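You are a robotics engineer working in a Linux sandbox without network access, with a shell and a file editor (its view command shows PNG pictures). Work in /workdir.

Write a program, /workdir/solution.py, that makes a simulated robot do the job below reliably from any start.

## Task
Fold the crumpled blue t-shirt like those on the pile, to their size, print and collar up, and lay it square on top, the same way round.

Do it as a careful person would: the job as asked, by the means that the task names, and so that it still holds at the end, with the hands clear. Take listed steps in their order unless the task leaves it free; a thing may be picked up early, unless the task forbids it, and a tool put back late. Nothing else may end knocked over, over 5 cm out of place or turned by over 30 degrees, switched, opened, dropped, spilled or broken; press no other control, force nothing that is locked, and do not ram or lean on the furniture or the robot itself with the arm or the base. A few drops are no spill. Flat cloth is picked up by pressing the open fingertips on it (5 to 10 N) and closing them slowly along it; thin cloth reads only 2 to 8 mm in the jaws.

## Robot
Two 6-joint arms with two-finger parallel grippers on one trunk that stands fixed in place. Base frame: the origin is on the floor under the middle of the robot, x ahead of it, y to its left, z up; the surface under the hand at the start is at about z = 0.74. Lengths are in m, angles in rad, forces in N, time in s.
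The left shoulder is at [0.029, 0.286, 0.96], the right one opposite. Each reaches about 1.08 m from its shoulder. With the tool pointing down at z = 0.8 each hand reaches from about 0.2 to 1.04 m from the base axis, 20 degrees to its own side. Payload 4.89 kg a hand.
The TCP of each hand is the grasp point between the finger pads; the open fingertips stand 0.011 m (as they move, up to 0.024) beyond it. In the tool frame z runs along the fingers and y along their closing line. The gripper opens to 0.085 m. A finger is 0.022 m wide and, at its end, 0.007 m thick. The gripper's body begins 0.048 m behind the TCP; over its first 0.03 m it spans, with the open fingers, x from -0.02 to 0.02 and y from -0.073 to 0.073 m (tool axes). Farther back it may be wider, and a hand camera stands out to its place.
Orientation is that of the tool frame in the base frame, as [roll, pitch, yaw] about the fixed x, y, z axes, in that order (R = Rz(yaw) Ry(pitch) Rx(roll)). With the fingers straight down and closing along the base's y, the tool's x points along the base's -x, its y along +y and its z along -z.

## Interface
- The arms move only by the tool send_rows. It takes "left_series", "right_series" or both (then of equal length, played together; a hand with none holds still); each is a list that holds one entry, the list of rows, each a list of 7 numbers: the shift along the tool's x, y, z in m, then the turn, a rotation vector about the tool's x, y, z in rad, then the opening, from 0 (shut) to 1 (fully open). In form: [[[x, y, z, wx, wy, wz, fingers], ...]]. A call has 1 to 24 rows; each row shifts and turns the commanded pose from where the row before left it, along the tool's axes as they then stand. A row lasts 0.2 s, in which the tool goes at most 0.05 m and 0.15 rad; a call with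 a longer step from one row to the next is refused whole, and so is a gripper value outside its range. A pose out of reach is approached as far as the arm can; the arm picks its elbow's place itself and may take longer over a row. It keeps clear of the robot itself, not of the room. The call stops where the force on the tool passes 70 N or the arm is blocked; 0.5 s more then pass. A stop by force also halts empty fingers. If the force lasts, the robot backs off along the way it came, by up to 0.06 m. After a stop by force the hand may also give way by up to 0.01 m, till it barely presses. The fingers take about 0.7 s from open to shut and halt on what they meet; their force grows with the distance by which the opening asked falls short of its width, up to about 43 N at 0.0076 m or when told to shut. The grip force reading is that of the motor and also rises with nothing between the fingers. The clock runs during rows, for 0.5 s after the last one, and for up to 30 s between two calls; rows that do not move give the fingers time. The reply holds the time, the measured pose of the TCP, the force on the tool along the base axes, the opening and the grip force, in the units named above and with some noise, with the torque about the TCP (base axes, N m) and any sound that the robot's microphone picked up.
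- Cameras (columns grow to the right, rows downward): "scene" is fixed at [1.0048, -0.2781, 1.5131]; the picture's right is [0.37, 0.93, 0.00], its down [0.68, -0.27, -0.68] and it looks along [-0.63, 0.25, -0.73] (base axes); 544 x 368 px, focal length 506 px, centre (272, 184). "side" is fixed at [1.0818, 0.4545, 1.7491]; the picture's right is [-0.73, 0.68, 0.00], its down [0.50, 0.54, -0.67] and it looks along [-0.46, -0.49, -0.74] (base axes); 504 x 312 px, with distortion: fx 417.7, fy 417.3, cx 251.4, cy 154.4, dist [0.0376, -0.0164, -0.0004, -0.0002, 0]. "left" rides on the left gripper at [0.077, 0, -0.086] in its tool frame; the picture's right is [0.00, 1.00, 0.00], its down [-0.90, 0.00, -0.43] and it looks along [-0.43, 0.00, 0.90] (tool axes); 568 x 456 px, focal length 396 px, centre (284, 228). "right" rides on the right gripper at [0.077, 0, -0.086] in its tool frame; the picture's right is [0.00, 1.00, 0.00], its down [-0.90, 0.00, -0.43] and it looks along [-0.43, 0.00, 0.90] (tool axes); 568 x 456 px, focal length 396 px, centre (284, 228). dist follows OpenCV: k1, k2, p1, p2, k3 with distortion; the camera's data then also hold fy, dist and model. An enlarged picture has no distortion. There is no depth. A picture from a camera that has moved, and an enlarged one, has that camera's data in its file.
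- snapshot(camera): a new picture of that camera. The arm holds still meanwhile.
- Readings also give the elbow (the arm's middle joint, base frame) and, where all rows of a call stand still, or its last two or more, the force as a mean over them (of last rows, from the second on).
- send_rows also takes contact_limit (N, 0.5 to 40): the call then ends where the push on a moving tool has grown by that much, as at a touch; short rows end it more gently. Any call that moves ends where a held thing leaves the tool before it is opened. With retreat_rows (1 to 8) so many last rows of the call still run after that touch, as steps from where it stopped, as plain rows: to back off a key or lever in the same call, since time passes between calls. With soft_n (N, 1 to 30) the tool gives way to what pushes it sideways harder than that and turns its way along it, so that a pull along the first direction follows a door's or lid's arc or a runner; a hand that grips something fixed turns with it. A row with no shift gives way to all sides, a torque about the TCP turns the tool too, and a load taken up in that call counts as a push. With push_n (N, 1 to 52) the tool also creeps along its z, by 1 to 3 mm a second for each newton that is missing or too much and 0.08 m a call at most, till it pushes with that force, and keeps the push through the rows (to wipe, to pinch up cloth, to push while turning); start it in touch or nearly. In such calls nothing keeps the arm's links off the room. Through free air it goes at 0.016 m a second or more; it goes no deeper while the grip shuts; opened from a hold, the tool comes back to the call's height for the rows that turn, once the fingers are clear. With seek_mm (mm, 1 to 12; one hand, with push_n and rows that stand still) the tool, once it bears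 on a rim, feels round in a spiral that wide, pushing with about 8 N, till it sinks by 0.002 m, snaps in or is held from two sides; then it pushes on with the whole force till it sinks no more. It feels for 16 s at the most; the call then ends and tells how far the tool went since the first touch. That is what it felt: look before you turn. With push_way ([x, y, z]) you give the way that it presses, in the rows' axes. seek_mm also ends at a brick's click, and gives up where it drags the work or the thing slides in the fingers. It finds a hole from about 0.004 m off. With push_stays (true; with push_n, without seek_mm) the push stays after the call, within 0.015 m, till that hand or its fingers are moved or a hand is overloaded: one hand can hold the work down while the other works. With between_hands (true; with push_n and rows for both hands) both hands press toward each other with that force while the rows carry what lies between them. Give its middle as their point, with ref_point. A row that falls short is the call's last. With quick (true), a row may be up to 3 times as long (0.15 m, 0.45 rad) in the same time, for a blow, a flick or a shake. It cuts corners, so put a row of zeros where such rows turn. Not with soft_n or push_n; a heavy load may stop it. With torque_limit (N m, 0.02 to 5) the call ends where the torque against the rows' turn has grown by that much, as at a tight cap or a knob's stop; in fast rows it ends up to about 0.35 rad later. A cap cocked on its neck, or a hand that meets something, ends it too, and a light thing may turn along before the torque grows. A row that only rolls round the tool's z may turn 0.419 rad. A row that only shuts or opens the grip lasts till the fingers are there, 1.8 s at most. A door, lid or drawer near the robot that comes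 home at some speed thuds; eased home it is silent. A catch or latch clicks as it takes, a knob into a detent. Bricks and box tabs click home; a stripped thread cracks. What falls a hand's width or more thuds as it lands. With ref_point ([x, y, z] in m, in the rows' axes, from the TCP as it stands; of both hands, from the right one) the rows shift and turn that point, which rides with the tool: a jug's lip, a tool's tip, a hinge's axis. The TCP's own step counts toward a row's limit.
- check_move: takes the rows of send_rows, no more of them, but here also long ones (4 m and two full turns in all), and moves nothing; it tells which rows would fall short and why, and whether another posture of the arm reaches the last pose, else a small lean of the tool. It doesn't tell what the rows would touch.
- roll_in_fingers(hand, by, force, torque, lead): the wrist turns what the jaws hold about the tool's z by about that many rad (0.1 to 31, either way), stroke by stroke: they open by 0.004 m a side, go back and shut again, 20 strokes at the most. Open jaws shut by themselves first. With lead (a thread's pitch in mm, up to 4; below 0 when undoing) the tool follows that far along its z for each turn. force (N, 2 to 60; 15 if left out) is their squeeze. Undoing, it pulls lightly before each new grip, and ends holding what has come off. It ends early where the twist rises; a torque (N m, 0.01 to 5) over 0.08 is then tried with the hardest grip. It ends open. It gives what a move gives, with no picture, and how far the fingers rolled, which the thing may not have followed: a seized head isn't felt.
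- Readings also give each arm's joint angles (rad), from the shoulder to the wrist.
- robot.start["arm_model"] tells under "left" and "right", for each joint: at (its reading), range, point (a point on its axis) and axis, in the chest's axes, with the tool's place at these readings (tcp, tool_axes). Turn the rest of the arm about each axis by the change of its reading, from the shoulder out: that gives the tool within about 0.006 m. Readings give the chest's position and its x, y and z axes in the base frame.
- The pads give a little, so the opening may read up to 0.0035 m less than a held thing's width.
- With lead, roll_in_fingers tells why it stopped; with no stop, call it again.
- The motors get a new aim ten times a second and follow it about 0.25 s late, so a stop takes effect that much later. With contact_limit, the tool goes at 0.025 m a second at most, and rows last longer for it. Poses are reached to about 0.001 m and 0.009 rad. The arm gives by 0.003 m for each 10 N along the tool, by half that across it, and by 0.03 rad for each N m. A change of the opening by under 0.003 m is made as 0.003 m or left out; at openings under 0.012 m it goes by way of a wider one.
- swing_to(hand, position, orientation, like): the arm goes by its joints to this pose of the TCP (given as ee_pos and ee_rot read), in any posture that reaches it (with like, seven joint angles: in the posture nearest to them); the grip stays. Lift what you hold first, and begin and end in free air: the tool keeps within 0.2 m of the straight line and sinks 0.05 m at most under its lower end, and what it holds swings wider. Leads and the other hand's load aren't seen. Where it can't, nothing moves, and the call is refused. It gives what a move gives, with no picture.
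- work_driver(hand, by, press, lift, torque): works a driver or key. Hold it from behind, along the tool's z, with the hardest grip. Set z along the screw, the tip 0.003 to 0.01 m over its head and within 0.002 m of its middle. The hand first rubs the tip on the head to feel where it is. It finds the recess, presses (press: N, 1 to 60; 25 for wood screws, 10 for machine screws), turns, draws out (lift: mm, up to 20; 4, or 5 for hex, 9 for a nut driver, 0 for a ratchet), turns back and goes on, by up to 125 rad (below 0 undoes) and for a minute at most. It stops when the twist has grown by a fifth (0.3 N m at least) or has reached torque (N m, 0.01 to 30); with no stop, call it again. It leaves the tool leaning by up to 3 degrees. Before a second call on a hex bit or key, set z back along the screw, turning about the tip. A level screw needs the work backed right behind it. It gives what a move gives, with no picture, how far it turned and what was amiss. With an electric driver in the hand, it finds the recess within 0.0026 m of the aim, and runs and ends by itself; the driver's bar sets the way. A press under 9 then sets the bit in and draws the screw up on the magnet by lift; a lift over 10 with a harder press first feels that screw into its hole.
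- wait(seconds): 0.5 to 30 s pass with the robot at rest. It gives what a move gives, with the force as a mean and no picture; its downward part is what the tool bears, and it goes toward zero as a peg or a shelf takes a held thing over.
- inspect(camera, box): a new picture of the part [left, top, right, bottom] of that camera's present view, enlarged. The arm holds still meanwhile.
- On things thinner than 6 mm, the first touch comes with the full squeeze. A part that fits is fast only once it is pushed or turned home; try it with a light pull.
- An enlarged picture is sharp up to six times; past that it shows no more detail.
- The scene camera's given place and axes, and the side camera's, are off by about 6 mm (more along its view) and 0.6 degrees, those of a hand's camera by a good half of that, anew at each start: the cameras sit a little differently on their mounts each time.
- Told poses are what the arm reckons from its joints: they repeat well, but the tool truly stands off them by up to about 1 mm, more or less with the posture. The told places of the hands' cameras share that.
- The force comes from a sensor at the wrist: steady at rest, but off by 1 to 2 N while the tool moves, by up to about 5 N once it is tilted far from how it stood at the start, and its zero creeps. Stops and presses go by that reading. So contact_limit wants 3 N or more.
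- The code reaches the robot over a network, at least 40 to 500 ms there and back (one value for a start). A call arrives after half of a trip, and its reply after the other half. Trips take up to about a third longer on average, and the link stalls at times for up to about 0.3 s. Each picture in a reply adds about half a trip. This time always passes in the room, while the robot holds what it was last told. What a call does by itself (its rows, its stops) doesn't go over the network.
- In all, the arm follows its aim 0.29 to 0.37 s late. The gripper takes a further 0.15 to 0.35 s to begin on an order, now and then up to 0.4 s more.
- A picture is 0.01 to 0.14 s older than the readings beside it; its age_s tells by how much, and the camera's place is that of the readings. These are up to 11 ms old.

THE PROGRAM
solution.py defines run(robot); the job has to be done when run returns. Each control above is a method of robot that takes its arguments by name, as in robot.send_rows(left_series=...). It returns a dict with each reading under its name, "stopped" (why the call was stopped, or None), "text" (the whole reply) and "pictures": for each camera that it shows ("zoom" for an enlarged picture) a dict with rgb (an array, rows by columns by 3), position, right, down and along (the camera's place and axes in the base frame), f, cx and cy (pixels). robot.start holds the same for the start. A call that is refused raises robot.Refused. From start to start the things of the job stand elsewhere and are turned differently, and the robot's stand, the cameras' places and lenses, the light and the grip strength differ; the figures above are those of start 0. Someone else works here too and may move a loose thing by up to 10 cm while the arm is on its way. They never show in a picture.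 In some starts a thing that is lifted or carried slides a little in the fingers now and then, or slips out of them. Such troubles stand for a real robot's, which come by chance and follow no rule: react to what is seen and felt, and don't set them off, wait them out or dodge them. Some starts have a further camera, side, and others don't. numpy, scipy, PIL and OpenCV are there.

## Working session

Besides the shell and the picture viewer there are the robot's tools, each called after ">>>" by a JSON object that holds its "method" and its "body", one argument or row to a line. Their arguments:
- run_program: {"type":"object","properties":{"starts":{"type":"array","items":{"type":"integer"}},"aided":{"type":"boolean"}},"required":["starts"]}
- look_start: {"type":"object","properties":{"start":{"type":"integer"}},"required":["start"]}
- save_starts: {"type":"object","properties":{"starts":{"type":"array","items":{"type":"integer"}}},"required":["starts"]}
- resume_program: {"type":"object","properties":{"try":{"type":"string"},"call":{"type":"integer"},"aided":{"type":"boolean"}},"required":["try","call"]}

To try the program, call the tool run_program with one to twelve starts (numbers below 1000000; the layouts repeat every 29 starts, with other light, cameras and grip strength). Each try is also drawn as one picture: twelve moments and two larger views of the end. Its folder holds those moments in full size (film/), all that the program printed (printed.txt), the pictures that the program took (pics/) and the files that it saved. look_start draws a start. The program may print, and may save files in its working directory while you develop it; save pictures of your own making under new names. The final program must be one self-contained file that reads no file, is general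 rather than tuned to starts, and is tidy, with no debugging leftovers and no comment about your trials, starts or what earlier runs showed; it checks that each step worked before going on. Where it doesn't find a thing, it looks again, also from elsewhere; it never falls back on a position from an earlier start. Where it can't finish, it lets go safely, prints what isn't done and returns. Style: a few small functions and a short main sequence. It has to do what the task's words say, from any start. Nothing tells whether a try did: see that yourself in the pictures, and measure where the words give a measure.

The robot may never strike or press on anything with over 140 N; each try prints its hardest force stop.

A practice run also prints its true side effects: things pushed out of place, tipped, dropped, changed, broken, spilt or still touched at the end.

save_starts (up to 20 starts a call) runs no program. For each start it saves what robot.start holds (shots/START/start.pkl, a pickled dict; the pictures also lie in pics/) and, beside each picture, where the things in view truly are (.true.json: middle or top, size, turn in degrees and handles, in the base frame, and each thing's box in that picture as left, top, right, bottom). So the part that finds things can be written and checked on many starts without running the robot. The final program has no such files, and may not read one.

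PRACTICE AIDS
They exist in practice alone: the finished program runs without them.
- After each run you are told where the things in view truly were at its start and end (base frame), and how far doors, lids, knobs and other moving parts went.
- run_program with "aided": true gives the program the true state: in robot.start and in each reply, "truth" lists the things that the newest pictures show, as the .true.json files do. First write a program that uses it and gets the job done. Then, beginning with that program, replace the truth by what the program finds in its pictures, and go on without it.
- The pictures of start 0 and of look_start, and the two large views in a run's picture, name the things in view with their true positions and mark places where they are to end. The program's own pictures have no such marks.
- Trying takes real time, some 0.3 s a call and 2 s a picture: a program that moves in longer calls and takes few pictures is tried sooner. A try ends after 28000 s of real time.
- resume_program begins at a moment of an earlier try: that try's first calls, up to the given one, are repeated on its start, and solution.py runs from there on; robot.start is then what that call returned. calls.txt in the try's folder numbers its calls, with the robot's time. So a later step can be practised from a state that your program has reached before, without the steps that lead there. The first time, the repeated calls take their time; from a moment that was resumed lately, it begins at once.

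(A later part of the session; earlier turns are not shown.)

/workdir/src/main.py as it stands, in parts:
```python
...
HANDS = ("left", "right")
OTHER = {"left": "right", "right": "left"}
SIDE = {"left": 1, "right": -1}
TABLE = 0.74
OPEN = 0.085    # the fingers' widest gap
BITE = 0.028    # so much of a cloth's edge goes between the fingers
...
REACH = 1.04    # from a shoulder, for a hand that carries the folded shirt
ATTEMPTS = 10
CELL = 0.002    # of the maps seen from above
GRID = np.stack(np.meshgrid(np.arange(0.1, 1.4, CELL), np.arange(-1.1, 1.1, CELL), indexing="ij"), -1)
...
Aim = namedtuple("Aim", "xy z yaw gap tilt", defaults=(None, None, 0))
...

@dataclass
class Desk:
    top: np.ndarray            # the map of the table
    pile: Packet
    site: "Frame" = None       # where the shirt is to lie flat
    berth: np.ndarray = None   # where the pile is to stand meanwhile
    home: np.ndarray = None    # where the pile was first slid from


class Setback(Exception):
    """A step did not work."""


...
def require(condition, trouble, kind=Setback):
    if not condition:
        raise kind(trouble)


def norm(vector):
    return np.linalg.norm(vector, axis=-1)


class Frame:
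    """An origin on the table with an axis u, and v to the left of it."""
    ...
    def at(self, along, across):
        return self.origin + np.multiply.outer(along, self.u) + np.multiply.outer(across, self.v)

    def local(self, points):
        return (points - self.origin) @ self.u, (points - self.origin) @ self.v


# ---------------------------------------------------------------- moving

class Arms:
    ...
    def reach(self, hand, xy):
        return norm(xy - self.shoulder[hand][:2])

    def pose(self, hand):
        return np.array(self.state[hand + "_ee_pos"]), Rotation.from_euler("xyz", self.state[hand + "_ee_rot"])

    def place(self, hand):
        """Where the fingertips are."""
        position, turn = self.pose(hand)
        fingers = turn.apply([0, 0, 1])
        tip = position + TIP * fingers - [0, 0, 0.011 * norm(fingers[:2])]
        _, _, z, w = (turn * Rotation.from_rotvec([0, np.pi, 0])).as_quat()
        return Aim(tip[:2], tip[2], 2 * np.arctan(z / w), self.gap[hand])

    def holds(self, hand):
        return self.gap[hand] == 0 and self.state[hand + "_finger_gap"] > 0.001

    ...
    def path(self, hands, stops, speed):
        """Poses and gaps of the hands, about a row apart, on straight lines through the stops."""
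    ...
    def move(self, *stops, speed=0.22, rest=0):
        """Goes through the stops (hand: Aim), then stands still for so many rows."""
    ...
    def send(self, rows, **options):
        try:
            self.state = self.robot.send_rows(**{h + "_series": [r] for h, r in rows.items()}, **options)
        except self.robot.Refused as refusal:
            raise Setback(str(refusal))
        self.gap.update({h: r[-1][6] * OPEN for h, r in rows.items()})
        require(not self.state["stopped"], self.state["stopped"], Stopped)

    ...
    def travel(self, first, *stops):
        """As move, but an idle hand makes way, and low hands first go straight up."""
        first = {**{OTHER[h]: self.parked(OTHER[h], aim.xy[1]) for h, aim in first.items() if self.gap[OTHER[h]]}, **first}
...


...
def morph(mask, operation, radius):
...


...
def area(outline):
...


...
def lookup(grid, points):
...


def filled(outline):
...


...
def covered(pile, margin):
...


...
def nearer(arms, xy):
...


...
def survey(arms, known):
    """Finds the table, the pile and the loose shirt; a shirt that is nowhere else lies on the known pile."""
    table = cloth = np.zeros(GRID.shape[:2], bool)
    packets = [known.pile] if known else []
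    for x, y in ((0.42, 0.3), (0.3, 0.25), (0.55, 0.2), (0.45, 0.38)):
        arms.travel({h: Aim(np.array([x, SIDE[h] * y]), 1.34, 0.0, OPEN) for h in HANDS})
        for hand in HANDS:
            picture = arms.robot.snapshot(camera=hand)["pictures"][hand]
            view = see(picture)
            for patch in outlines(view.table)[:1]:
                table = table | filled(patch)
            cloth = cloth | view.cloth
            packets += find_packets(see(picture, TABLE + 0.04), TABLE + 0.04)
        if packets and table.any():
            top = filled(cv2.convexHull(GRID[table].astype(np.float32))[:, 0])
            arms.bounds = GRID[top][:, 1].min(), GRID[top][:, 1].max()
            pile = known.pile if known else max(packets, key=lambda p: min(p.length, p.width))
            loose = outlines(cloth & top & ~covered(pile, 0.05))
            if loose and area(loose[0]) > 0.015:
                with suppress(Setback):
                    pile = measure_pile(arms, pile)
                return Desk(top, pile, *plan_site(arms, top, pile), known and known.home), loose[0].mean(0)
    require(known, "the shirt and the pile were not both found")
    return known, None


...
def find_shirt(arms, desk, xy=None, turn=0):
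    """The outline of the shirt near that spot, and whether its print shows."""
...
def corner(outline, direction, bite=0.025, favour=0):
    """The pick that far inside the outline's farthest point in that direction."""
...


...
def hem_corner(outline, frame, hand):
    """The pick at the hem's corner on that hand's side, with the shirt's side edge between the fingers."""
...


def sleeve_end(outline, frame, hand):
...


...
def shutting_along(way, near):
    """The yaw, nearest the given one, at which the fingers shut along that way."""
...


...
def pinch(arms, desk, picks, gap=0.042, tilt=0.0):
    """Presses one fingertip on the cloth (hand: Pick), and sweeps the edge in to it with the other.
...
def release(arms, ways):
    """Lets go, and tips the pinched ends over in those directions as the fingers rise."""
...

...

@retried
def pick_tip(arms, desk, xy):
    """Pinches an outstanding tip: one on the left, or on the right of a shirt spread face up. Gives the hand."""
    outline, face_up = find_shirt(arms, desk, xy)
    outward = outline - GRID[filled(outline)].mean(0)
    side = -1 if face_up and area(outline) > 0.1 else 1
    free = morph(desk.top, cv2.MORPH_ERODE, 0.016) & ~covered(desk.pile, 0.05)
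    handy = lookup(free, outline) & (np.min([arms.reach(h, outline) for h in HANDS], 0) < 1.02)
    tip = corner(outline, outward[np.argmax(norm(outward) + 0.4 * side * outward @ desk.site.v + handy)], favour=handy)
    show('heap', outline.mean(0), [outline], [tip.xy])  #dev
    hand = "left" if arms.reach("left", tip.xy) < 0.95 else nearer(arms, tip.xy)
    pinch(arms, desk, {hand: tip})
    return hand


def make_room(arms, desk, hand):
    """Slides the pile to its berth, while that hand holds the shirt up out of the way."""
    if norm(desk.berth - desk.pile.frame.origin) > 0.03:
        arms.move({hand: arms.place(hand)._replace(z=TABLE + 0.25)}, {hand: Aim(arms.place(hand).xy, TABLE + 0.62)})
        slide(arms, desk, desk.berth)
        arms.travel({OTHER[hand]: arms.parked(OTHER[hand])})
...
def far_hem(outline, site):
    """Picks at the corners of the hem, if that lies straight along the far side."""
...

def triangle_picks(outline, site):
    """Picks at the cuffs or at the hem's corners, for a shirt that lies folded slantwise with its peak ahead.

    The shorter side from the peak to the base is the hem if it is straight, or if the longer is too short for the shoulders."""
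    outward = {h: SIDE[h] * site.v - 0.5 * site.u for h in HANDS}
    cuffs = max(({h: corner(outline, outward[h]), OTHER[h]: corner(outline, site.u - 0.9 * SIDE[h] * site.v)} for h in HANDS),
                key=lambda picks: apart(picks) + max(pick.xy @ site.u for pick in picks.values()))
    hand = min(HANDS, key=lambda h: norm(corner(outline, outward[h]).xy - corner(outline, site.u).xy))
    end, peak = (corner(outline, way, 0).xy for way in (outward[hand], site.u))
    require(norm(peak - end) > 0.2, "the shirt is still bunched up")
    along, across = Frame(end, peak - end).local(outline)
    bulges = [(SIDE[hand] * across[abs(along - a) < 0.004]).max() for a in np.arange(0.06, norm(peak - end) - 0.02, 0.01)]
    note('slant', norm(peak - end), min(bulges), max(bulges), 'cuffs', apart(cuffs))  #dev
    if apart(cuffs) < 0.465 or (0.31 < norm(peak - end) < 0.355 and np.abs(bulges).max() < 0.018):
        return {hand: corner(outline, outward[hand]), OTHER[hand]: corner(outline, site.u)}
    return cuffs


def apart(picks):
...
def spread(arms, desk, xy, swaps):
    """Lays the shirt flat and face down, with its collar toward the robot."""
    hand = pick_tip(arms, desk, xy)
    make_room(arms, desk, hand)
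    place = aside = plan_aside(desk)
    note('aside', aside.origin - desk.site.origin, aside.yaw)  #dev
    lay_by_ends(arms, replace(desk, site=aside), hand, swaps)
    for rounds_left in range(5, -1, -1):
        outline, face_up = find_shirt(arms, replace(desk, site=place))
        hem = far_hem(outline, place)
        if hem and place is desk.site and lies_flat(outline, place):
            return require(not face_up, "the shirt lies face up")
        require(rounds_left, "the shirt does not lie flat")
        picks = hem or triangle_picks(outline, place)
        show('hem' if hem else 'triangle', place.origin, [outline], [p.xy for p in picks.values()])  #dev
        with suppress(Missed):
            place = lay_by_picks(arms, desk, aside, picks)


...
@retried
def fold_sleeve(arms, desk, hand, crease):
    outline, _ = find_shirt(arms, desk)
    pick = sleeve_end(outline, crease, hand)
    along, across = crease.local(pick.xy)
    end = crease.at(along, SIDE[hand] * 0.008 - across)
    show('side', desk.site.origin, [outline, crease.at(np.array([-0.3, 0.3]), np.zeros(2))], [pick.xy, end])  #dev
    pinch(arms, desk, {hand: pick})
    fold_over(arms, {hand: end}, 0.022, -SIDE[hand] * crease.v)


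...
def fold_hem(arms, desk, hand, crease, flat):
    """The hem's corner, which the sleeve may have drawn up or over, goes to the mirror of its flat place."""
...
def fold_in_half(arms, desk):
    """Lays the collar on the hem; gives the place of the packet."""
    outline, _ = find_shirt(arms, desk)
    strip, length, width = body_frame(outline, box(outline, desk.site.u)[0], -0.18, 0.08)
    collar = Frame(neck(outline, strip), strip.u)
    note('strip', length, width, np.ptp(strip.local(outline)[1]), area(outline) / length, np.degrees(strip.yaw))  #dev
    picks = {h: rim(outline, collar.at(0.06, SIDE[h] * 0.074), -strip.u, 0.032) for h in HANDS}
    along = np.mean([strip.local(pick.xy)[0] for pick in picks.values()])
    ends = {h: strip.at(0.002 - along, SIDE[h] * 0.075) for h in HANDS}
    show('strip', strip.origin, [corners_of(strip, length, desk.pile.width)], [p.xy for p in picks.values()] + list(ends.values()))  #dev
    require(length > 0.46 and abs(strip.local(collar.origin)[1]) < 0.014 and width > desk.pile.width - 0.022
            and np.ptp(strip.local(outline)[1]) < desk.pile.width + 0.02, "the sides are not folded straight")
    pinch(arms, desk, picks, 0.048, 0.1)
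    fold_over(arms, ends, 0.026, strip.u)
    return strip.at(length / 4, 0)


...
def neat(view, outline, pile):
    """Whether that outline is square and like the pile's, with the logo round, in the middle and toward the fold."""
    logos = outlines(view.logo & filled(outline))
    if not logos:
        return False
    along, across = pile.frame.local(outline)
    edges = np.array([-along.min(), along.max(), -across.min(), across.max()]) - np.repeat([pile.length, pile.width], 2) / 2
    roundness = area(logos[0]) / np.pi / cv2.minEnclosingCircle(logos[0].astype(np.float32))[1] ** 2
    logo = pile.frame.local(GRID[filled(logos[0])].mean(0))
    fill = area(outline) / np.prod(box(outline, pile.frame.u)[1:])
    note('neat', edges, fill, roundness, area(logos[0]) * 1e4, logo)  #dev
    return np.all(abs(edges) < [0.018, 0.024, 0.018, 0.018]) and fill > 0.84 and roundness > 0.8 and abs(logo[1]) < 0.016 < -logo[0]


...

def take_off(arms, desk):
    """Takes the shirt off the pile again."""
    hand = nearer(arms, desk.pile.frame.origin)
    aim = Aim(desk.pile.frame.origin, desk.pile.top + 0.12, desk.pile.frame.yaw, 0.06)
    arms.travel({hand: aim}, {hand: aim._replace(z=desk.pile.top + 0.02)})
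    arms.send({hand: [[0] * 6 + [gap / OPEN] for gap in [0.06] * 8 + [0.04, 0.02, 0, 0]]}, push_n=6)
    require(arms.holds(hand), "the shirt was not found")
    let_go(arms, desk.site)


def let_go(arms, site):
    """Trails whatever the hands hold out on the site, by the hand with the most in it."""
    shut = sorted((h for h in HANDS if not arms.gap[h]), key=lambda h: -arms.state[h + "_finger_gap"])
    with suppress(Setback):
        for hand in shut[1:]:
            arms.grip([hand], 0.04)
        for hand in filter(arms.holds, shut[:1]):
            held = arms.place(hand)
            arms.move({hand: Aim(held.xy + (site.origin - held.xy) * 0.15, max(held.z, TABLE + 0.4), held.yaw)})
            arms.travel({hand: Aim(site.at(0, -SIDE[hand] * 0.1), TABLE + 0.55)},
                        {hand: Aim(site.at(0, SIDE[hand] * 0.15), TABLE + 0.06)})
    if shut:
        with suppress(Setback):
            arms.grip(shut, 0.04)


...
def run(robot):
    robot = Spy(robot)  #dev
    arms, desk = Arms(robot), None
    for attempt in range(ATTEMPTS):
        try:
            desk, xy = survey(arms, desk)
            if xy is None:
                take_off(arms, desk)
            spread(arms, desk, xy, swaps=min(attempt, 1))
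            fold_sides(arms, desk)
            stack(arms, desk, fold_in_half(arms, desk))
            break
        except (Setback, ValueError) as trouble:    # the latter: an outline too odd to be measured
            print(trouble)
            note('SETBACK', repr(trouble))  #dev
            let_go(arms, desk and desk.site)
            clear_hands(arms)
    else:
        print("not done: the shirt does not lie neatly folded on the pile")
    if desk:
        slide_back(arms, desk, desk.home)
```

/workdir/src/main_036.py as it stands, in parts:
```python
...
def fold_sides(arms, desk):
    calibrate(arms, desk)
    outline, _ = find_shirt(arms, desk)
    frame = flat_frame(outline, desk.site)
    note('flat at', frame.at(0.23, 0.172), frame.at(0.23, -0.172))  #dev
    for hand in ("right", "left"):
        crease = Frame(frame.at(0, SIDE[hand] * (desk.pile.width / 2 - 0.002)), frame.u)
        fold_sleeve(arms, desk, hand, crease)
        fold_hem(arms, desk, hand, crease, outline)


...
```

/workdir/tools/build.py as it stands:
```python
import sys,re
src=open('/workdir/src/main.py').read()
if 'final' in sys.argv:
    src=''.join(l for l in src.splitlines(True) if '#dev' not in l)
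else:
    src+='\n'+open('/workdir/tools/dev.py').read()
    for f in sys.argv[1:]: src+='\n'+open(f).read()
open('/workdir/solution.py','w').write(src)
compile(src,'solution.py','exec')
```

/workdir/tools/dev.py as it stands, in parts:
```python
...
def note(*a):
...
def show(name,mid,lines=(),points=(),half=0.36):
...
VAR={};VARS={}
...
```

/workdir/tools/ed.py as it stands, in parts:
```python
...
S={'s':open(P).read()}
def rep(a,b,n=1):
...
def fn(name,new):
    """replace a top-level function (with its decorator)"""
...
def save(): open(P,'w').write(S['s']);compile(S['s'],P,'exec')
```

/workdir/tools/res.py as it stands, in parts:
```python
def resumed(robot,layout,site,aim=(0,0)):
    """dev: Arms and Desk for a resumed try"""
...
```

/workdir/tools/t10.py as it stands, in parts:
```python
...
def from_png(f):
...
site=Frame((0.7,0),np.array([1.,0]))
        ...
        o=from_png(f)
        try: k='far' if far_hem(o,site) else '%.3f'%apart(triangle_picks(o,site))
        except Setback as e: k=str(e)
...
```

```bash
cd /workdir; cp src/main.py src/main_038.py; cat > src/r3.py <<'E'
VAR.update(snap=0)
ARC=0.25
def fold_arc(arms, hand, end, height, way, arc, bow=0):
    xy, _, yaw, *_ = arms.place(hand); turn = shutting_along(way, yaw) - yaw
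    stops=[{hand:Aim(xy + (end - xy) * (1 - np.cos(np.pi * s)) / 2 + bow*np.sin(np.pi*s), TABLE + height * s + arc * norm(end - xy) * np.sin(np.pi * s), yaw + s * turn * (abs(turn) < 0.9))} for s in np.linspace(0,1,9)[1:]]
    arms.move(*stops,speed=0.16); release(arms,{hand:way})
def profile(outline,crease,hand):
    a,c=crease.local(outline)
    note('edge',[ (SIDE[hand]*c[abs(a-x)<0.004]).max() for x in np.arange(-0.15,0.22,0.04)])
def look(arms,desk,crease,hand):
    outline,_=find_shirt(arms,desk); profile(outline,crease,hand)
    show('side', desk.site.origin, [outline, crease.at(np.array([-0.3, 0.3]), np.zeros(2))]); return outline
def stroke(arms,crease,hand,along,start,by,push=3):
    aim=Aim(crease.at(along,SIDE[hand]*start),TABLE+0.06,crease.yaw-SIDE[hand]*np.pi/2,OPEN)
    arms.travel({hand:aim},{hand:aim._replace(z=TABLE+0.002)})
    step=arms.pose(hand)[1].inv().apply([*(-SIDE[hand]*crease.v*by/6),0])
    arms.send({hand:[[0]*6+[1.]]*4+[[float(step[0]),float(step[1]),0,0,0,0,1.]]*6+[[0]*6+[1.]]},push_n=push)
def setup(robot,layout,site,a,b,aim,hand):
    arms,desk=resumed(robot,layout,site)
    arms.aim_error[nearer(arms,desk.site.origin)]+=aim
    desk.pile=desk.pile._replace(frame=Frame((0.8,-0.41),desk.pile.frame.u))
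    a,b=np.array(a),np.array(b);v=(a-b)/norm(a-b);u=np.array([v[1],-v[0]]);frame=Frame((a+b)/2-0.23*u,u)
    return arms,desk,Frame(frame.at(0, SIDE[hand] * (desk.pile.width / 2 - 0.004)), frame.u)
def run(robot):
    hand='left'
    arms,desk,crease=setup(robot,1,(0.79,0.0),[1.021, 0.179],[1.019, -0.165],(0.006,0.004),hand)
    outline=look(arms,desk,crease,hand)
    pick = sleeve_end(outline, crease, hand)
    along, across = crease.local(pick.xy)
    end = crease.at(along, SIDE[hand] * 0.008 - across)
    pinch(arms, desk, {hand: pick})
    fold_arc(arms,hand,end,0.022,-SIDE[hand]*crease.v,ARC)
    outline=look(arms,desk,crease,hand)
    beyond = SIDE[hand] * crease.local(hem_corner(outline, crease, hand).xy)[1] + BITE
    note('hem out',beyond)
    if beyond<0.05:
        stroke(arms,crease,hand,0.165,beyond-0.022,2*beyond)
        look(arms,desk,crease,hand)
E
python tools/build.py tools/res.py src/r3.py
```

```text
(no output)
```

>>> {"method": "resume_program", "body": {
  "try": "038_start146",
  "call": 99
}}

```text
start 146: the program ran to its end; ended at 233 s after 13 calls; force stops 0; side effects: visitor pile was pushed out of place; picture: runs/039_start146/film.png
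truly, at the start (base frame, m): blue t-shirt middle [0.74, 0.055, 0.766], its own corners (two of the hem, then the upper outer ends) [[0.683, 0.041, 0.746], [0.716, 0.083, 0.742], [0.745, 0.021, 0.741], [0.76, 0.2, 0.747]], the middle of its top edge [0.786, 0.088, 0.742], 21% lying open; folded blue t-shirt middle [0.811, -0.243, 0.771], turned -104.0 degrees; folded blue t-shirt middle [0.807, -0.254, 0.75], turned -106.0 degrees
truly, at the end (base frame, m): blue t-shirt middle [0.774, 0.008, 0.747], its own corners (two of the hem, then the upper outer ends) [[1.022, 0.083, 0.747], [1.017, -0.044, 0.752], [0.674, 0.055, 0.755], [0.67, -0.015, 0.754]], the middle of its top edge [0.553, 0.013, 0.742], 54% lying open
```

```bash
cd /workdir; cut -c1-220 runs/039_start146/log.txt; python tools/cat.py view/a.png 3 600 runs/039_start146/d*_side.png
```

```text
>> layout 39752 {'snap': 0}
#1 t=206.7 real=3/3 send_rows [4]   L [0.4489, 0.3997, 1.0738] F[0.0, 0.3, 0.1] gap 0.0284 0.0 | R [0.6118, -0.0175, 1.2947] F[0.4, 0.3, 0.0] gap 0.0853 0.0
#2 t=None real=1/4 snapshot  {'camera': 'right'}  
      note taken
>> edge [0.128, 0.138, 0.098, 0.071, 0.071, 0.071, 0.071, 0.071, 0.074, 0.068]
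#3 t=210.0 real=4/8 send_rows [12]   L [0.6725, 0.2404, 0.7727] F[0.2, 0.2, 0.8] gap 0.0425 0.1 | R [0.45, -0.3507, 1.0741] F[0.6, -0.7, 0.0] gap 0.0853 0.1
#4 t=212.0 real=8/17 send_rows [7] {'push_n': 7}  L [0.6732, 0.2198, 0.7665] F[-0.3, 2.0, 7.4] gap 0.0025 26.7
>> gaps [2.5]
#5 t=215.1 real=13/29 send_rows [12]   L [0.6693, 0.0034, 0.7827] F[0.0, 0.0, 0.0] gap 0.0025 26.8
#6 t=216.3 real=4/34 send_rows [1]   L [0.6693, 0.0033, 0.7825] F[-0.1, 0.2, -0.1] gap 0.0284 0.1
#7 t=217.5 real=4/38 send_rows [3]   L [0.6688, -0.0359, 0.7882] F[0.1, 0.2, 0.2] gap 0.0284 0.1
#8 t=221.3 real=2/40 send_rows [15]   L [0.4513, 0.4001, 1.0745] F[0.5, -0.1, -0.1] gap 0.0284 0.1 | R [0.6104, -0.0168, 1.2948] F[0.5, -0.4, 0.2] gap 0.0853 0.1
#9 t=None real=1/41 snapshot  {'camera': 'right'}  
      note taken
>> edge [0.008, 0.01, 0.01, 0.015, 0.017, 0.019, 0.023, 0.025, 0.028, 0.03]
>> hem out 0.033
#10 t=225.9 real=4/45 send_rows [18]   L [0.9547, 0.1208, 0.769] F[0.3, 0.0, -0.4] gap 0.085 0.1 | R [0.4499, -0.3993, 1.0725] F[1.0, 0.0, -0.1] gap 0.0853 0.1
#11 t=228.3 real=8/54 send_rows [11] {'push_n': 3}  L [0.9533, 0.0661, 0.7626] F[0.0, 0.9, 1.3] gap 0.0853 0.4
      note left hand out of reach, approached as far as the arm can: row 9 (row 9: joint 3 at its end (1 is at the shoulder); short by 0.002 m and 0.0 rad)
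#12 t=233.4 real=6/59 send_rows [18]   L [0.4538, 0.4006, 1.0745] F[-0.3, -0.4, -0.3] gap 0.085 0.1 | R [0.6112, -0.0178, 1.2955] F[0.7, -0.7, -0.2] gap 0.0853 0.0
#13 t=None real=1/60 snapshot  {'camera': 'right'}  
      note taken
>> edge [0.01, 0.008, 0.006, 0.003, 0.001, -0.001, -0.013, -0.019, -0.012, -0.006]
```

View /workdir/view/a.png

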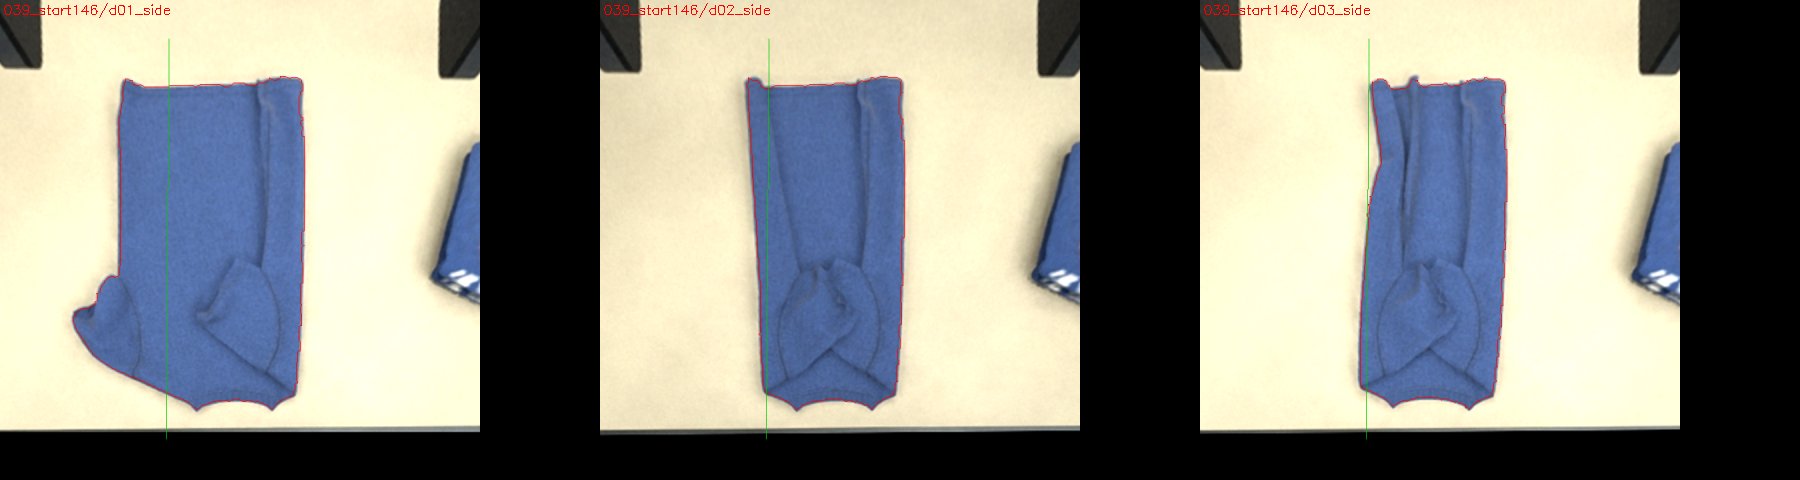

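```bash
cd /workdir; python - <<'E'
s=open('src/r3.py').read()
s=s.replace("ARC=0.25","ARC=0.35;BIAS=0.025;BOW=0.02").replace("crease.at(along, SIDE[hand] * 0.008 - across)","crease.at(along+BIAS, SIDE[hand] * 0.008 - across)").replace("-SIDE[hand]*crease.v,ARC)","-SIDE[hand]*crease.v,ARC,BOW*crease.u)")
s=s[:s.index("    if beyond<0.05:")]
open('src/r3.py','w').write(s)
E
python tools/build.py tools/res.py src/r3.py
```

```text
(no output)
```

>>> {"method": "resume_program", "body": {
  "try": "038_start146",
  "call": 99
}}

```text
start 146: the program ran to its end; ended at 222 s after 9 calls; force stops 0; side effects: visitor pile was pushed out of place; picture: runs/040_start146/film.png
truly, at the start (base frame, m): blue t-shirt middle [0.74, 0.055, 0.766], its own corners (two of the hem, then the upper outer ends) [[0.683, 0.041, 0.746], [0.716, 0.083, 0.742], [0.745, 0.021, 0.741], [0.76, 0.2, 0.747]], the middle of its top edge [0.786, 0.088, 0.742], 21% lying open; folded blue t-shirt middle [0.811, -0.243, 0.771], turned -104.0 degrees; folded blue t-shirt middle [0.807, -0.254, 0.75], turned -106.0 degrees
truly, at the end (base frame, m): blue t-shirt middle [0.776, 0.015, 0.746], its own corners (two of the hem, then the upper outer ends) [[1.023, 0.148, 0.756], [1.018, -0.039, 0.752], [0.668, 0.062, 0.752], [0.7, -0.014, 0.761]], the middle of its top edge [0.55, 0.008, 0.742], 60% lying open
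```

```bash
cd /workdir; sed -i 's/^ARC=.*/ARC=0.42;BIAS=-0.025;BOW=-0.01/' src/r3.py; python tools/build.py tools/res.py src/r3.py
```

```text
(no output)
```

>>> {"method": "resume_program", "body": {
  "try": "038_start146",
  "call": 99
}}

```text
start 146: the program ran to its end; ended at 223 s after 9 calls; force stops 0; side effects: visitor pile was pushed out of place; picture: runs/041_start146/film.png
truly, at the start (base frame, m): blue t-shirt middle [0.74, 0.055, 0.766], its own corners (two of the hem, then the upper outer ends) [[0.683, 0.041, 0.746], [0.716, 0.083, 0.742], [0.745, 0.021, 0.741], [0.76, 0.2, 0.747]], the middle of its top edge [0.786, 0.088, 0.742], 21% lying open; folded blue t-shirt middle [0.811, -0.243, 0.771], turned -104.0 degrees; folded blue t-shirt middle [0.807, -0.254, 0.75], turned -106.0 degrees
truly, at the end (base frame, m): blue t-shirt middle [0.767, 0.01, 0.748], its own corners (two of the hem, then the upper outer ends) [[0.969, 0.169, 0.749], [1.016, -0.035, 0.752], [0.671, 0.063, 0.752], [0.643, -0.022, 0.755]], the middle of its top edge [0.55, 0.008, 0.742], 56% lying open
```

```bash
cd /workdir; grep -h '>>' runs/04[01]_start146/log.txt; python tools/cat.py view/a.png 3 600 runs/039_start146/d02_side.png runs/04[01]_start146/d02_side.png
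```

```text
>> layout 39753 {'snap': 0}
>> edge [0.128, 0.138, 0.098, 0.071, 0.071, 0.071, 0.071, 0.071, 0.074, 0.068]
>> gaps [2.5]
>> edge [0.004, 0.01, 0.014, 0.023, 0.027, 0.035, 0.041, 0.047, 0.05, 0.056]
>> hem out 0.059
>> layout 39753 {'snap': 0}
>> edge [0.13, 0.138, 0.098, 0.072, 0.071, 0.071, 0.071, 0.073, 0.074, 0.068]
>> gaps [2.5]
>> edge [0.004, 0.0, -0.006, -0.007, -0.009, -0.001, 0.025, 0.047, 0.064, 0.006]
>> hem out 0.064
```

View /workdir/view/a.png

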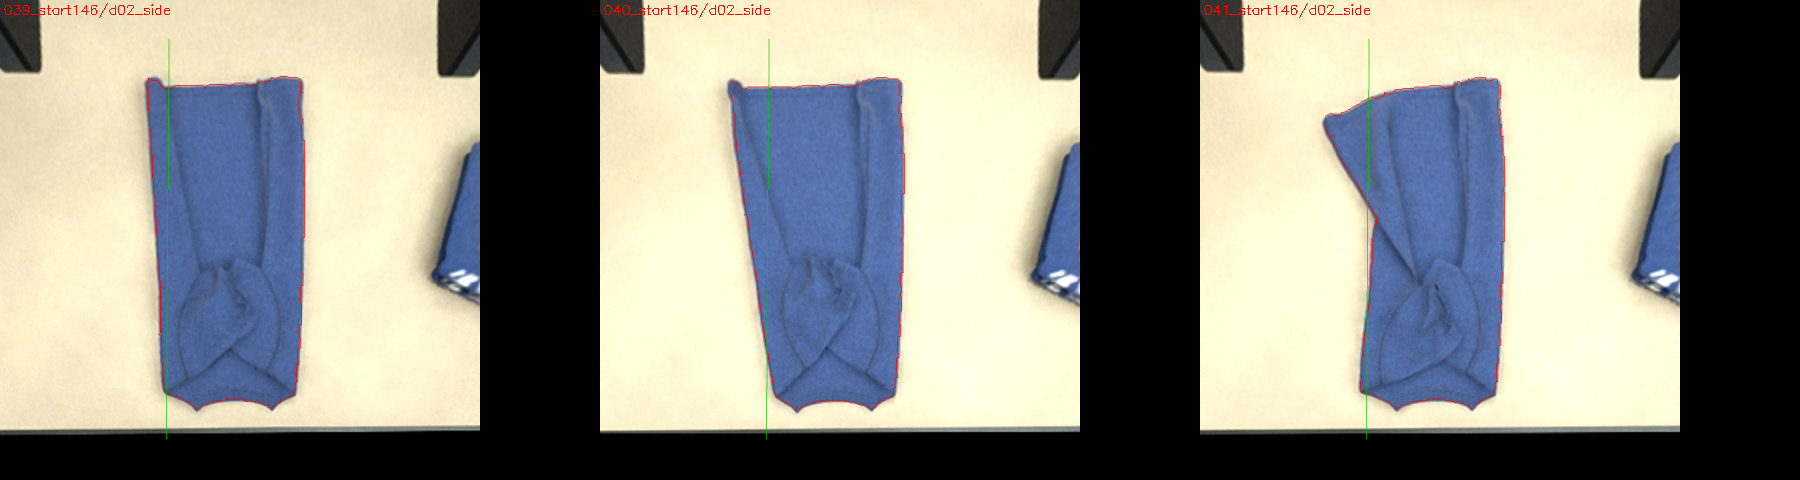

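```bash
cd /workdir; python - <<'E'
s=open('src/r3.py').read()
s=s.replace("    outline=look(arms,desk,crease,hand)\n    pick","    flat=outline=look(arms,desk,crease,hand)\n    pick")
s+="    fold_hem(arms,desk,hand,crease,flat)\n    look(arms,desk,crease,hand)\n"
open('src/r3.py','w').write(s)
E
sed -i 's/^ARC=.*/ARC=0.42;BIAS=-0.012;BOW=-0.005/' src/r3.py; python tools/build.py tools/res.py src/r3.py
```

```text
(no output)
```

>>> {"method": "resume_program", "body": {
  "try": "038_start146",
  "call": 99
}}

```text
start 146: the program ran to its end; ended at 239 s after 18 calls; force stops 0; side effects: visitor pile was pushed out of place; picture: runs/042_start146/film.png
truly, at the start (base frame, m): blue t-shirt middle [0.74, 0.055, 0.766], its own corners (two of the hem, then the upper outer ends) [[0.683, 0.041, 0.746], [0.716, 0.083, 0.742], [0.745, 0.021, 0.741], [0.76, 0.2, 0.747]], the middle of its top edge [0.786, 0.088, 0.742], 21% lying open; folded blue t-shirt middle [0.811, -0.243, 0.771], turned -104.0 degrees; folded blue t-shirt middle [0.807, -0.254, 0.75], turned -106.0 degrees
truly, at the end (base frame, m): blue t-shirt middle [0.774, 0.01, 0.747], its own corners (two of the hem, then the upper outer ends) [[1.002, 0.036, 0.762], [1.019, -0.04, 0.752], [0.673, 0.065, 0.751], [0.662, -0.02, 0.753]], the middle of its top edge [0.553, 0.01, 0.742], 54% lying open
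```

```bash
cd /workdir; sed -i 's/^ARC=.*/ARC=0.42;BIAS=-0.022;BOW=0.0/' src/r3.py; python tools/build.py tools/res.py src/r3.py
```

```text
(no output)
```

>>> {"method": "resume_program", "body": {
  "try": "038_start146",
  "call": 99
}}

```text
start 146: the program ran to its end; ended at 241 s after 18 calls; force stops 0; side effects: visitor pile was pushed out of place; picture: runs/043_start146/film.png
truly, at the start (base frame, m): blue t-shirt middle [0.74, 0.055, 0.766], its own corners (two of the hem, then the upper outer ends) [[0.683, 0.041, 0.746], [0.716, 0.083, 0.742], [0.745, 0.021, 0.741], [0.76, 0.2, 0.747]], the middle of its top edge [0.786, 0.088, 0.742], 21% lying open; folded blue t-shirt middle [0.811, -0.243, 0.771], turned -104.0 degrees; folded blue t-shirt middle [0.807, -0.254, 0.75], turned -106.0 degrees
truly, at the end (base frame, m): blue t-shirt middle [0.774, 0.009, 0.747], its own corners (two of the hem, then the upper outer ends) [[1.002, 0.038, 0.763], [1.019, -0.039, 0.752], [0.676, 0.065, 0.752], [0.658, -0.02, 0.752]], the middle of its top edge [0.554, 0.011, 0.742], 54% lying open
```

```bash
cd /workdir; grep -h '>>' runs/04[23]_start146/log.txt; python tools/cat.py view/a.png 4 480 runs/04[23]_start146/d0[34]_side.png
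```

```text
>> layout 39753 {'snap': 0}
>> edge [0.128, 0.138, 0.098, 0.071, 0.071, 0.071, 0.071, 0.071, 0.074, 0.068]
>> gaps [2.5]
>> edge [0.008, 0.006, 0.006, 0.007, 0.007, 0.009, 0.005, 0.033, 0.058, 0.032]
>> hem out 0.064
>> hem out 0.061
>> gaps [2.5]
>> edge [0.008, 0.008, 0.006, 0.007, 0.007, 0.005, 0.005, 0.003, -0.004, -0.004]
>> layout 39753 {'snap': 0}
>> edge [0.13, 0.138, 0.098, 0.072, 0.071, 0.071, 0.071, 0.073, 0.074, 0.068]
>> gaps [2.5]
>> edge [0.006, 0.002, 0.0, 0.003, 0.003, -0.003, 0.003, 0.033, 0.058, 0.024]
>> hem out 0.06
>> hem out 0.059
>> gaps [2.5]
>> edge [0.008, 0.004, 0.002, 0.009, 0.005, 0.007, 0.001, -0.003, -0.006, -0.006]
```

View /workdir/view/a.png

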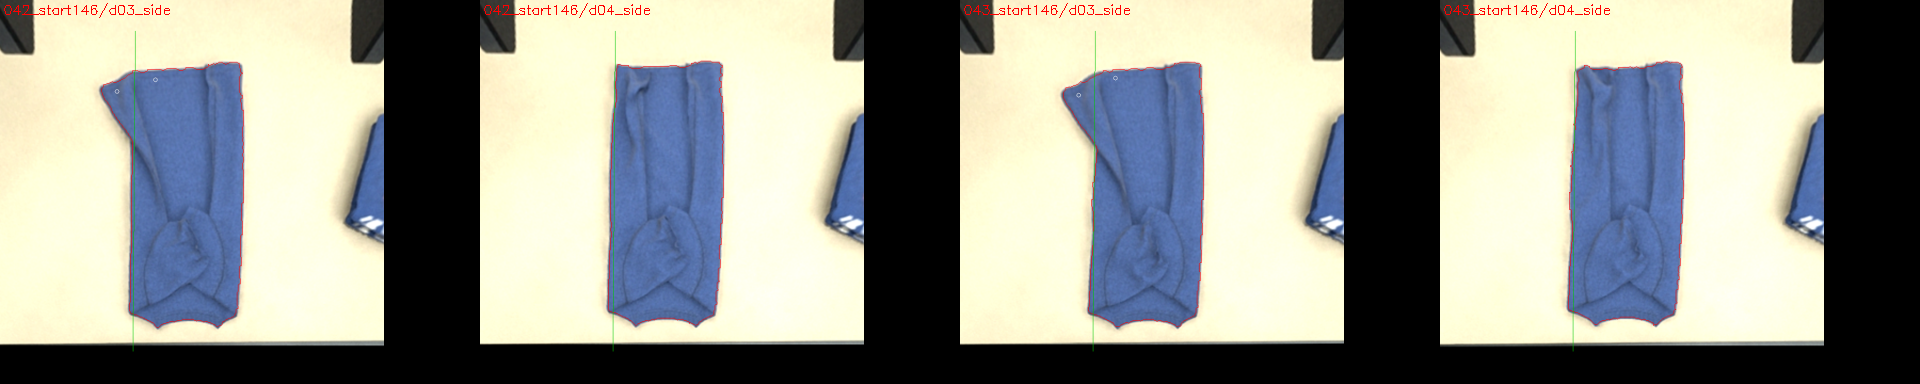

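```bash
cd /workdir; python - <<'E'
import sys;sys.path.insert(0,'tools')
from ed import *
rep("ATTEMPTS = 10","ATTEMPTS = 12")
rep('''def fold_sleeve(arms, desk, hand, crease):
''','''def fold_sleeve(arms, desk, hand, crease):
    """The sleeve ends a little toward the collar: a taut side edge leaves the hem's corner lying flat."""
''')
rep("end = crease.at(along, SIDE[hand] * 0.008 - across)","end = crease.at(along - 0.015, SIDE[hand] * 0.008 - across)")
rep("(desk.pile.width / 2 - 0.004)","(desk.pile.width / 2 - 0.002)")
rep("width > desk.pile.width - 0.022","width > desk.pile.width - 0.023")
rep("    return np.all(abs(edges) < [0.018, 0.024, 0.018, 0.018]) and fill > 0.84 and roundness > 0.8 and abs(logo[1]) < 0.016 < -logo[0]",
"""    return (np.all(abs(edges) < [0.018, 0.024, 0.018, 0.018]) and fill > 0.84 and roundness > 0.8
            and logo[0] < -0.008 and abs(logo[1]) < 0.016)""")
fn('triangle_picks','''
def triangle_picks(outline, site):
    """Picks for a shirt that lies folded slantwise with its peak ahead.

    The shorter side from the peak to the base is the hem if it is straight; else the cuffs are picked."""
    outward = {h: SIDE[h] * site.v - 0.5 * site.u for h in HANDS}
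    hand = min(HANDS, key=lambda h: norm(corner(outline, outward[h]).xy - corner(outline, site.u).xy))
    end, peak = (corner(outline, way, 0).xy for way in (outward[hand], site.u))
    require(norm(peak - end) > 0.2, "the shirt is still bunched up")
    along, across = Frame(end, peak - end).local(outline)
    bulges = [(SIDE[hand] * across[abs(along - a) < 0.004]).max() for a in np.arange(0.06, norm(peak - end) - 0.02, 0.01)]
    note('slant', norm(peak - end), min(bulges), max(bulges))  #dev
    if 0.3 < norm(peak - end) < 0.36 and np.abs(bulges).max() < 0.02:
        return {hand: corner(outline, outward[hand]), OTHER[hand]: corner(outline, site.u)}
    return max(({h: corner(outline, outward[h]), OTHER[h]: corner(outline, site.u - 0.9 * SIDE[h] * site.v)} for h in HANDS),
               key=lambda picks: apart(picks) + max(pick.xy @ site.u for pick in picks.values()))
''')
fn('pick_tip','''
@retried
def pick_tip(arms, desk, xy):
    """Pinches an outstanding tip on the left, and gives the hand.

    A shirt spread face up comes down turned over if a hand takes it on the other hand's side."""
    outline, face_up = find_shirt(arms, desk, xy)
    middle = GRID[filled(outline)].mean(0)
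    hands, side = HANDS, 1
    if face_up and area(outline) > OPEN_AREA:
        hands, side = [nearer(arms, middle)], -SIDE[nearer(arms, middle)]
    free = morph(desk.top, cv2.MORPH_ERODE, 0.016) & ~covered(desk.pile, 0.05)
    handy = lookup(free, outline) & (np.min([arms.reach(h, outline) for h in hands], 0) < 1.02)
    outward = outline - middle
    tip = corner(outline, outward[np.argmax(norm(outward) + 0.4 * side * outward @ desk.site.v + handy)], favour=handy)
    show('heap', outline.mean(0), [outline], [tip.xy])  #dev
    hand = min(hands, key=lambda h: max(arms.reach(h, tip.xy), 0.95))
    pinch(arms, desk, {hand: tip})
    return hand
''')
rep("ATTEMPTS = 12\n","ATTEMPTS = 12\nFOLDED_AREA, OPEN_AREA = 0.07, 0.125    # a folded shirt covers less, a spread one more\n")
rep('''        require(rounds_left, "the shirt does not lie flat")
''','''        require(rounds_left > (0 if hem else 3), "the shirt does not lie flat")
''')
rep('''    """Finds the table, the pile and the loose shirt; a shirt that is nowhere else lies on the known pile."""''',
'''    """Finds the table, the pile and the loose shirt's outline; a shirt that is nowhere else lies on the known pile."""''')
rep("known and known.home), loose[0].mean(0)","known and known.home), loose[0]")
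fn('take_off','''
def loosen(arms, desk, xy, top):
    """Lifts the folded shirt at that spot by its upper layers, so that it falls open, and trails it out on the site."""
    hand = nearer(arms, xy)
    aim = Aim(xy, top + 0.12, None, 0.06)
    arms.travel({hand: aim}, {hand: aim._replace(z=top + 0.02)})
    arms.send({hand: [[0] * 6 + [gap / OPEN] for gap in [0.06] * 8 + [0.04, 0.02, 0, 0]]}, push_n=6)
    note('loosen', arms.state[hand + '_finger_gap'] * 1000)  #dev
    require(arms.holds(hand), "the fingers missed the folded shirt")
    let_go(arms, desk.site)


def respread(arms, desk, shirt):
    """Spreads the shirt anew, from wherever a setback has left it."""
    if shirt is None:
        loosen(arms, desk, desk.pile.frame.origin, desk.pile.top)
    elif area(shirt) < FOLDED_AREA:
        loosen(arms, desk, shirt.mean(0), TABLE)
    else:
        return spread(arms, desk, shirt.mean(0), swaps=area(shirt) < OPEN_AREA)
    spread(arms, desk, desk.site.origin, swaps=1)
''')
rep('''    """Trails whatever the hands hold out on the site, by the hand with the most in it."""''','''    """Trails whatever the hands hold out on the site, by the hand with the most in it, with the tail on the left."""''')
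rep('''            arms.travel({hand: Aim(site.at(0, -SIDE[hand] * 0.1), TABLE + 0.55)},
                        {hand: Aim(site.at(0, SIDE[hand] * 0.15), TABLE + 0.06)})''','''            arms.travel({hand: Aim(site.at(-0.05, 0.1), TABLE + 0.55)}, {hand: Aim(site.at(-0.05, -0.15), TABLE + 0.06)})''')
rep('''            desk, xy = survey(arms, desk)
            if xy is None:
                take_off(arms, desk)
            spread(arms, desk, xy, swaps=min(attempt, 1))
''','''            desk, shirt = survey(arms, desk)
            if attempt:
                respread(arms, desk, shirt)
            else:
                spread(arms, desk, shirt.mean(0), swaps=0)
''')
save()
E
cat > tools/t20.py <<'E'
import sys;sys.argv=sys.argv[:1]+sys.argv[1:]
__name__='x'
exec(open('tools/t10.py').read())
ims=[]
for f in sys.argv[1:]:
    o=from_png(f);im=cv2.imread(f)
    s=site
    if '109' in f or '138' in f: s=Frame((0.7,0),np.array([np.cos(.78),np.sin(.78)]))
    try:
        p=far_hem(o,s) or triangle_picks(o,s)
        for h,c in (('left',(0,0,255)),('right',(0,200,0))):
            q=(p[h].xy-(0.7,0))*1000;cv2.circle(im,(int(359-q[1]),int(359-q[0])),12,c,4)
        t='%.3f'%apart(p)
    except Setback as e: t=str(e)
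    cv2.putText(im,f[5:-13]+' '+t+' A%.3f'%area(o),(5,30),0,0.9,(0,0,255),2);ims.append(cv2.resize(im,(360,360)))
while len(ims)%5: ims.append(ims[0]*0)
cv2.imwrite('view/a.png',np.vstack([np.hstack(ims[i:i+5]) for i in range(0,len(ims),5)]))
E
python tools/t20.py runs/038_start101/d{16,18,25}_triangle.png runs/038_start109/d{15,17,24}_triangle.png runs/038_start124/d2[17]_triangle.png runs/038_start146/d{04,05,22,23,31}_triangle.png runs/037_start88/d2[13]_triangle.png runs/038_start117/d{04,16}_triangle.png runs/037_start79/d04_triangle.png runs/036_start74/d1[68]_triangle.png
```

```text
Traceback (most recent call last):
  File "/workdir/tools/t20.py", line 3, in <module>
    exec(open('tools/t10.py').read())
    ~~~~^^^^^^^^^^^^^^^^^^^^^^^^^^^^^
  File "<string>", line 2, in <module>
  File "<string>", line 38, in <module>
AttributeError: 'NoneType' object has no attribute '__dict__'. Did you mean: '__dir__'?
```

View /workdir/view/a.png

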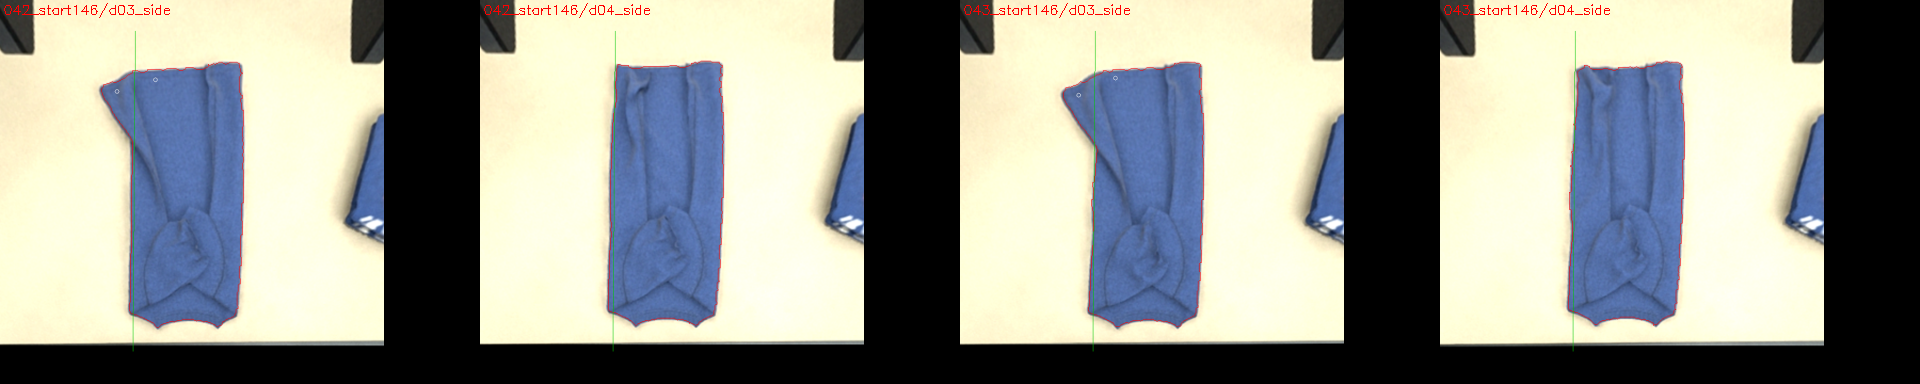

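```bash
cd /workdir; python - <<'E'
import sys;sys.path.insert(0,'tools')
from ed import *
s=S['s'];i=s.index('@dataclass');j=s.index('class Setback')
blk=s[i:j];S['s']=s[:i]+s[j:]
rep('# ---------------------------------------------------------------- moving\n',blk.replace('site: "Frame" = None       #','site: Frame = None         #')+'# ---------------------------------------------------------------- moving\n')
save()
E
python tools/t20.py runs/038_start101/d{16,18,25}_triangle.png runs/038_start109/d{15,17,24}_triangle.png runs/038_start124/d2[17]_triangle.png runs/038_start146/d{04,05,22,23,31}_triangle.png runs/037_start88/d2[13]_triangle.png runs/038_start117/d{04,16}_triangle.png runs/037_start79/d04_triangle.png runs/036_start74/d1[68]_triangle.png
```

```text
(no output)
```

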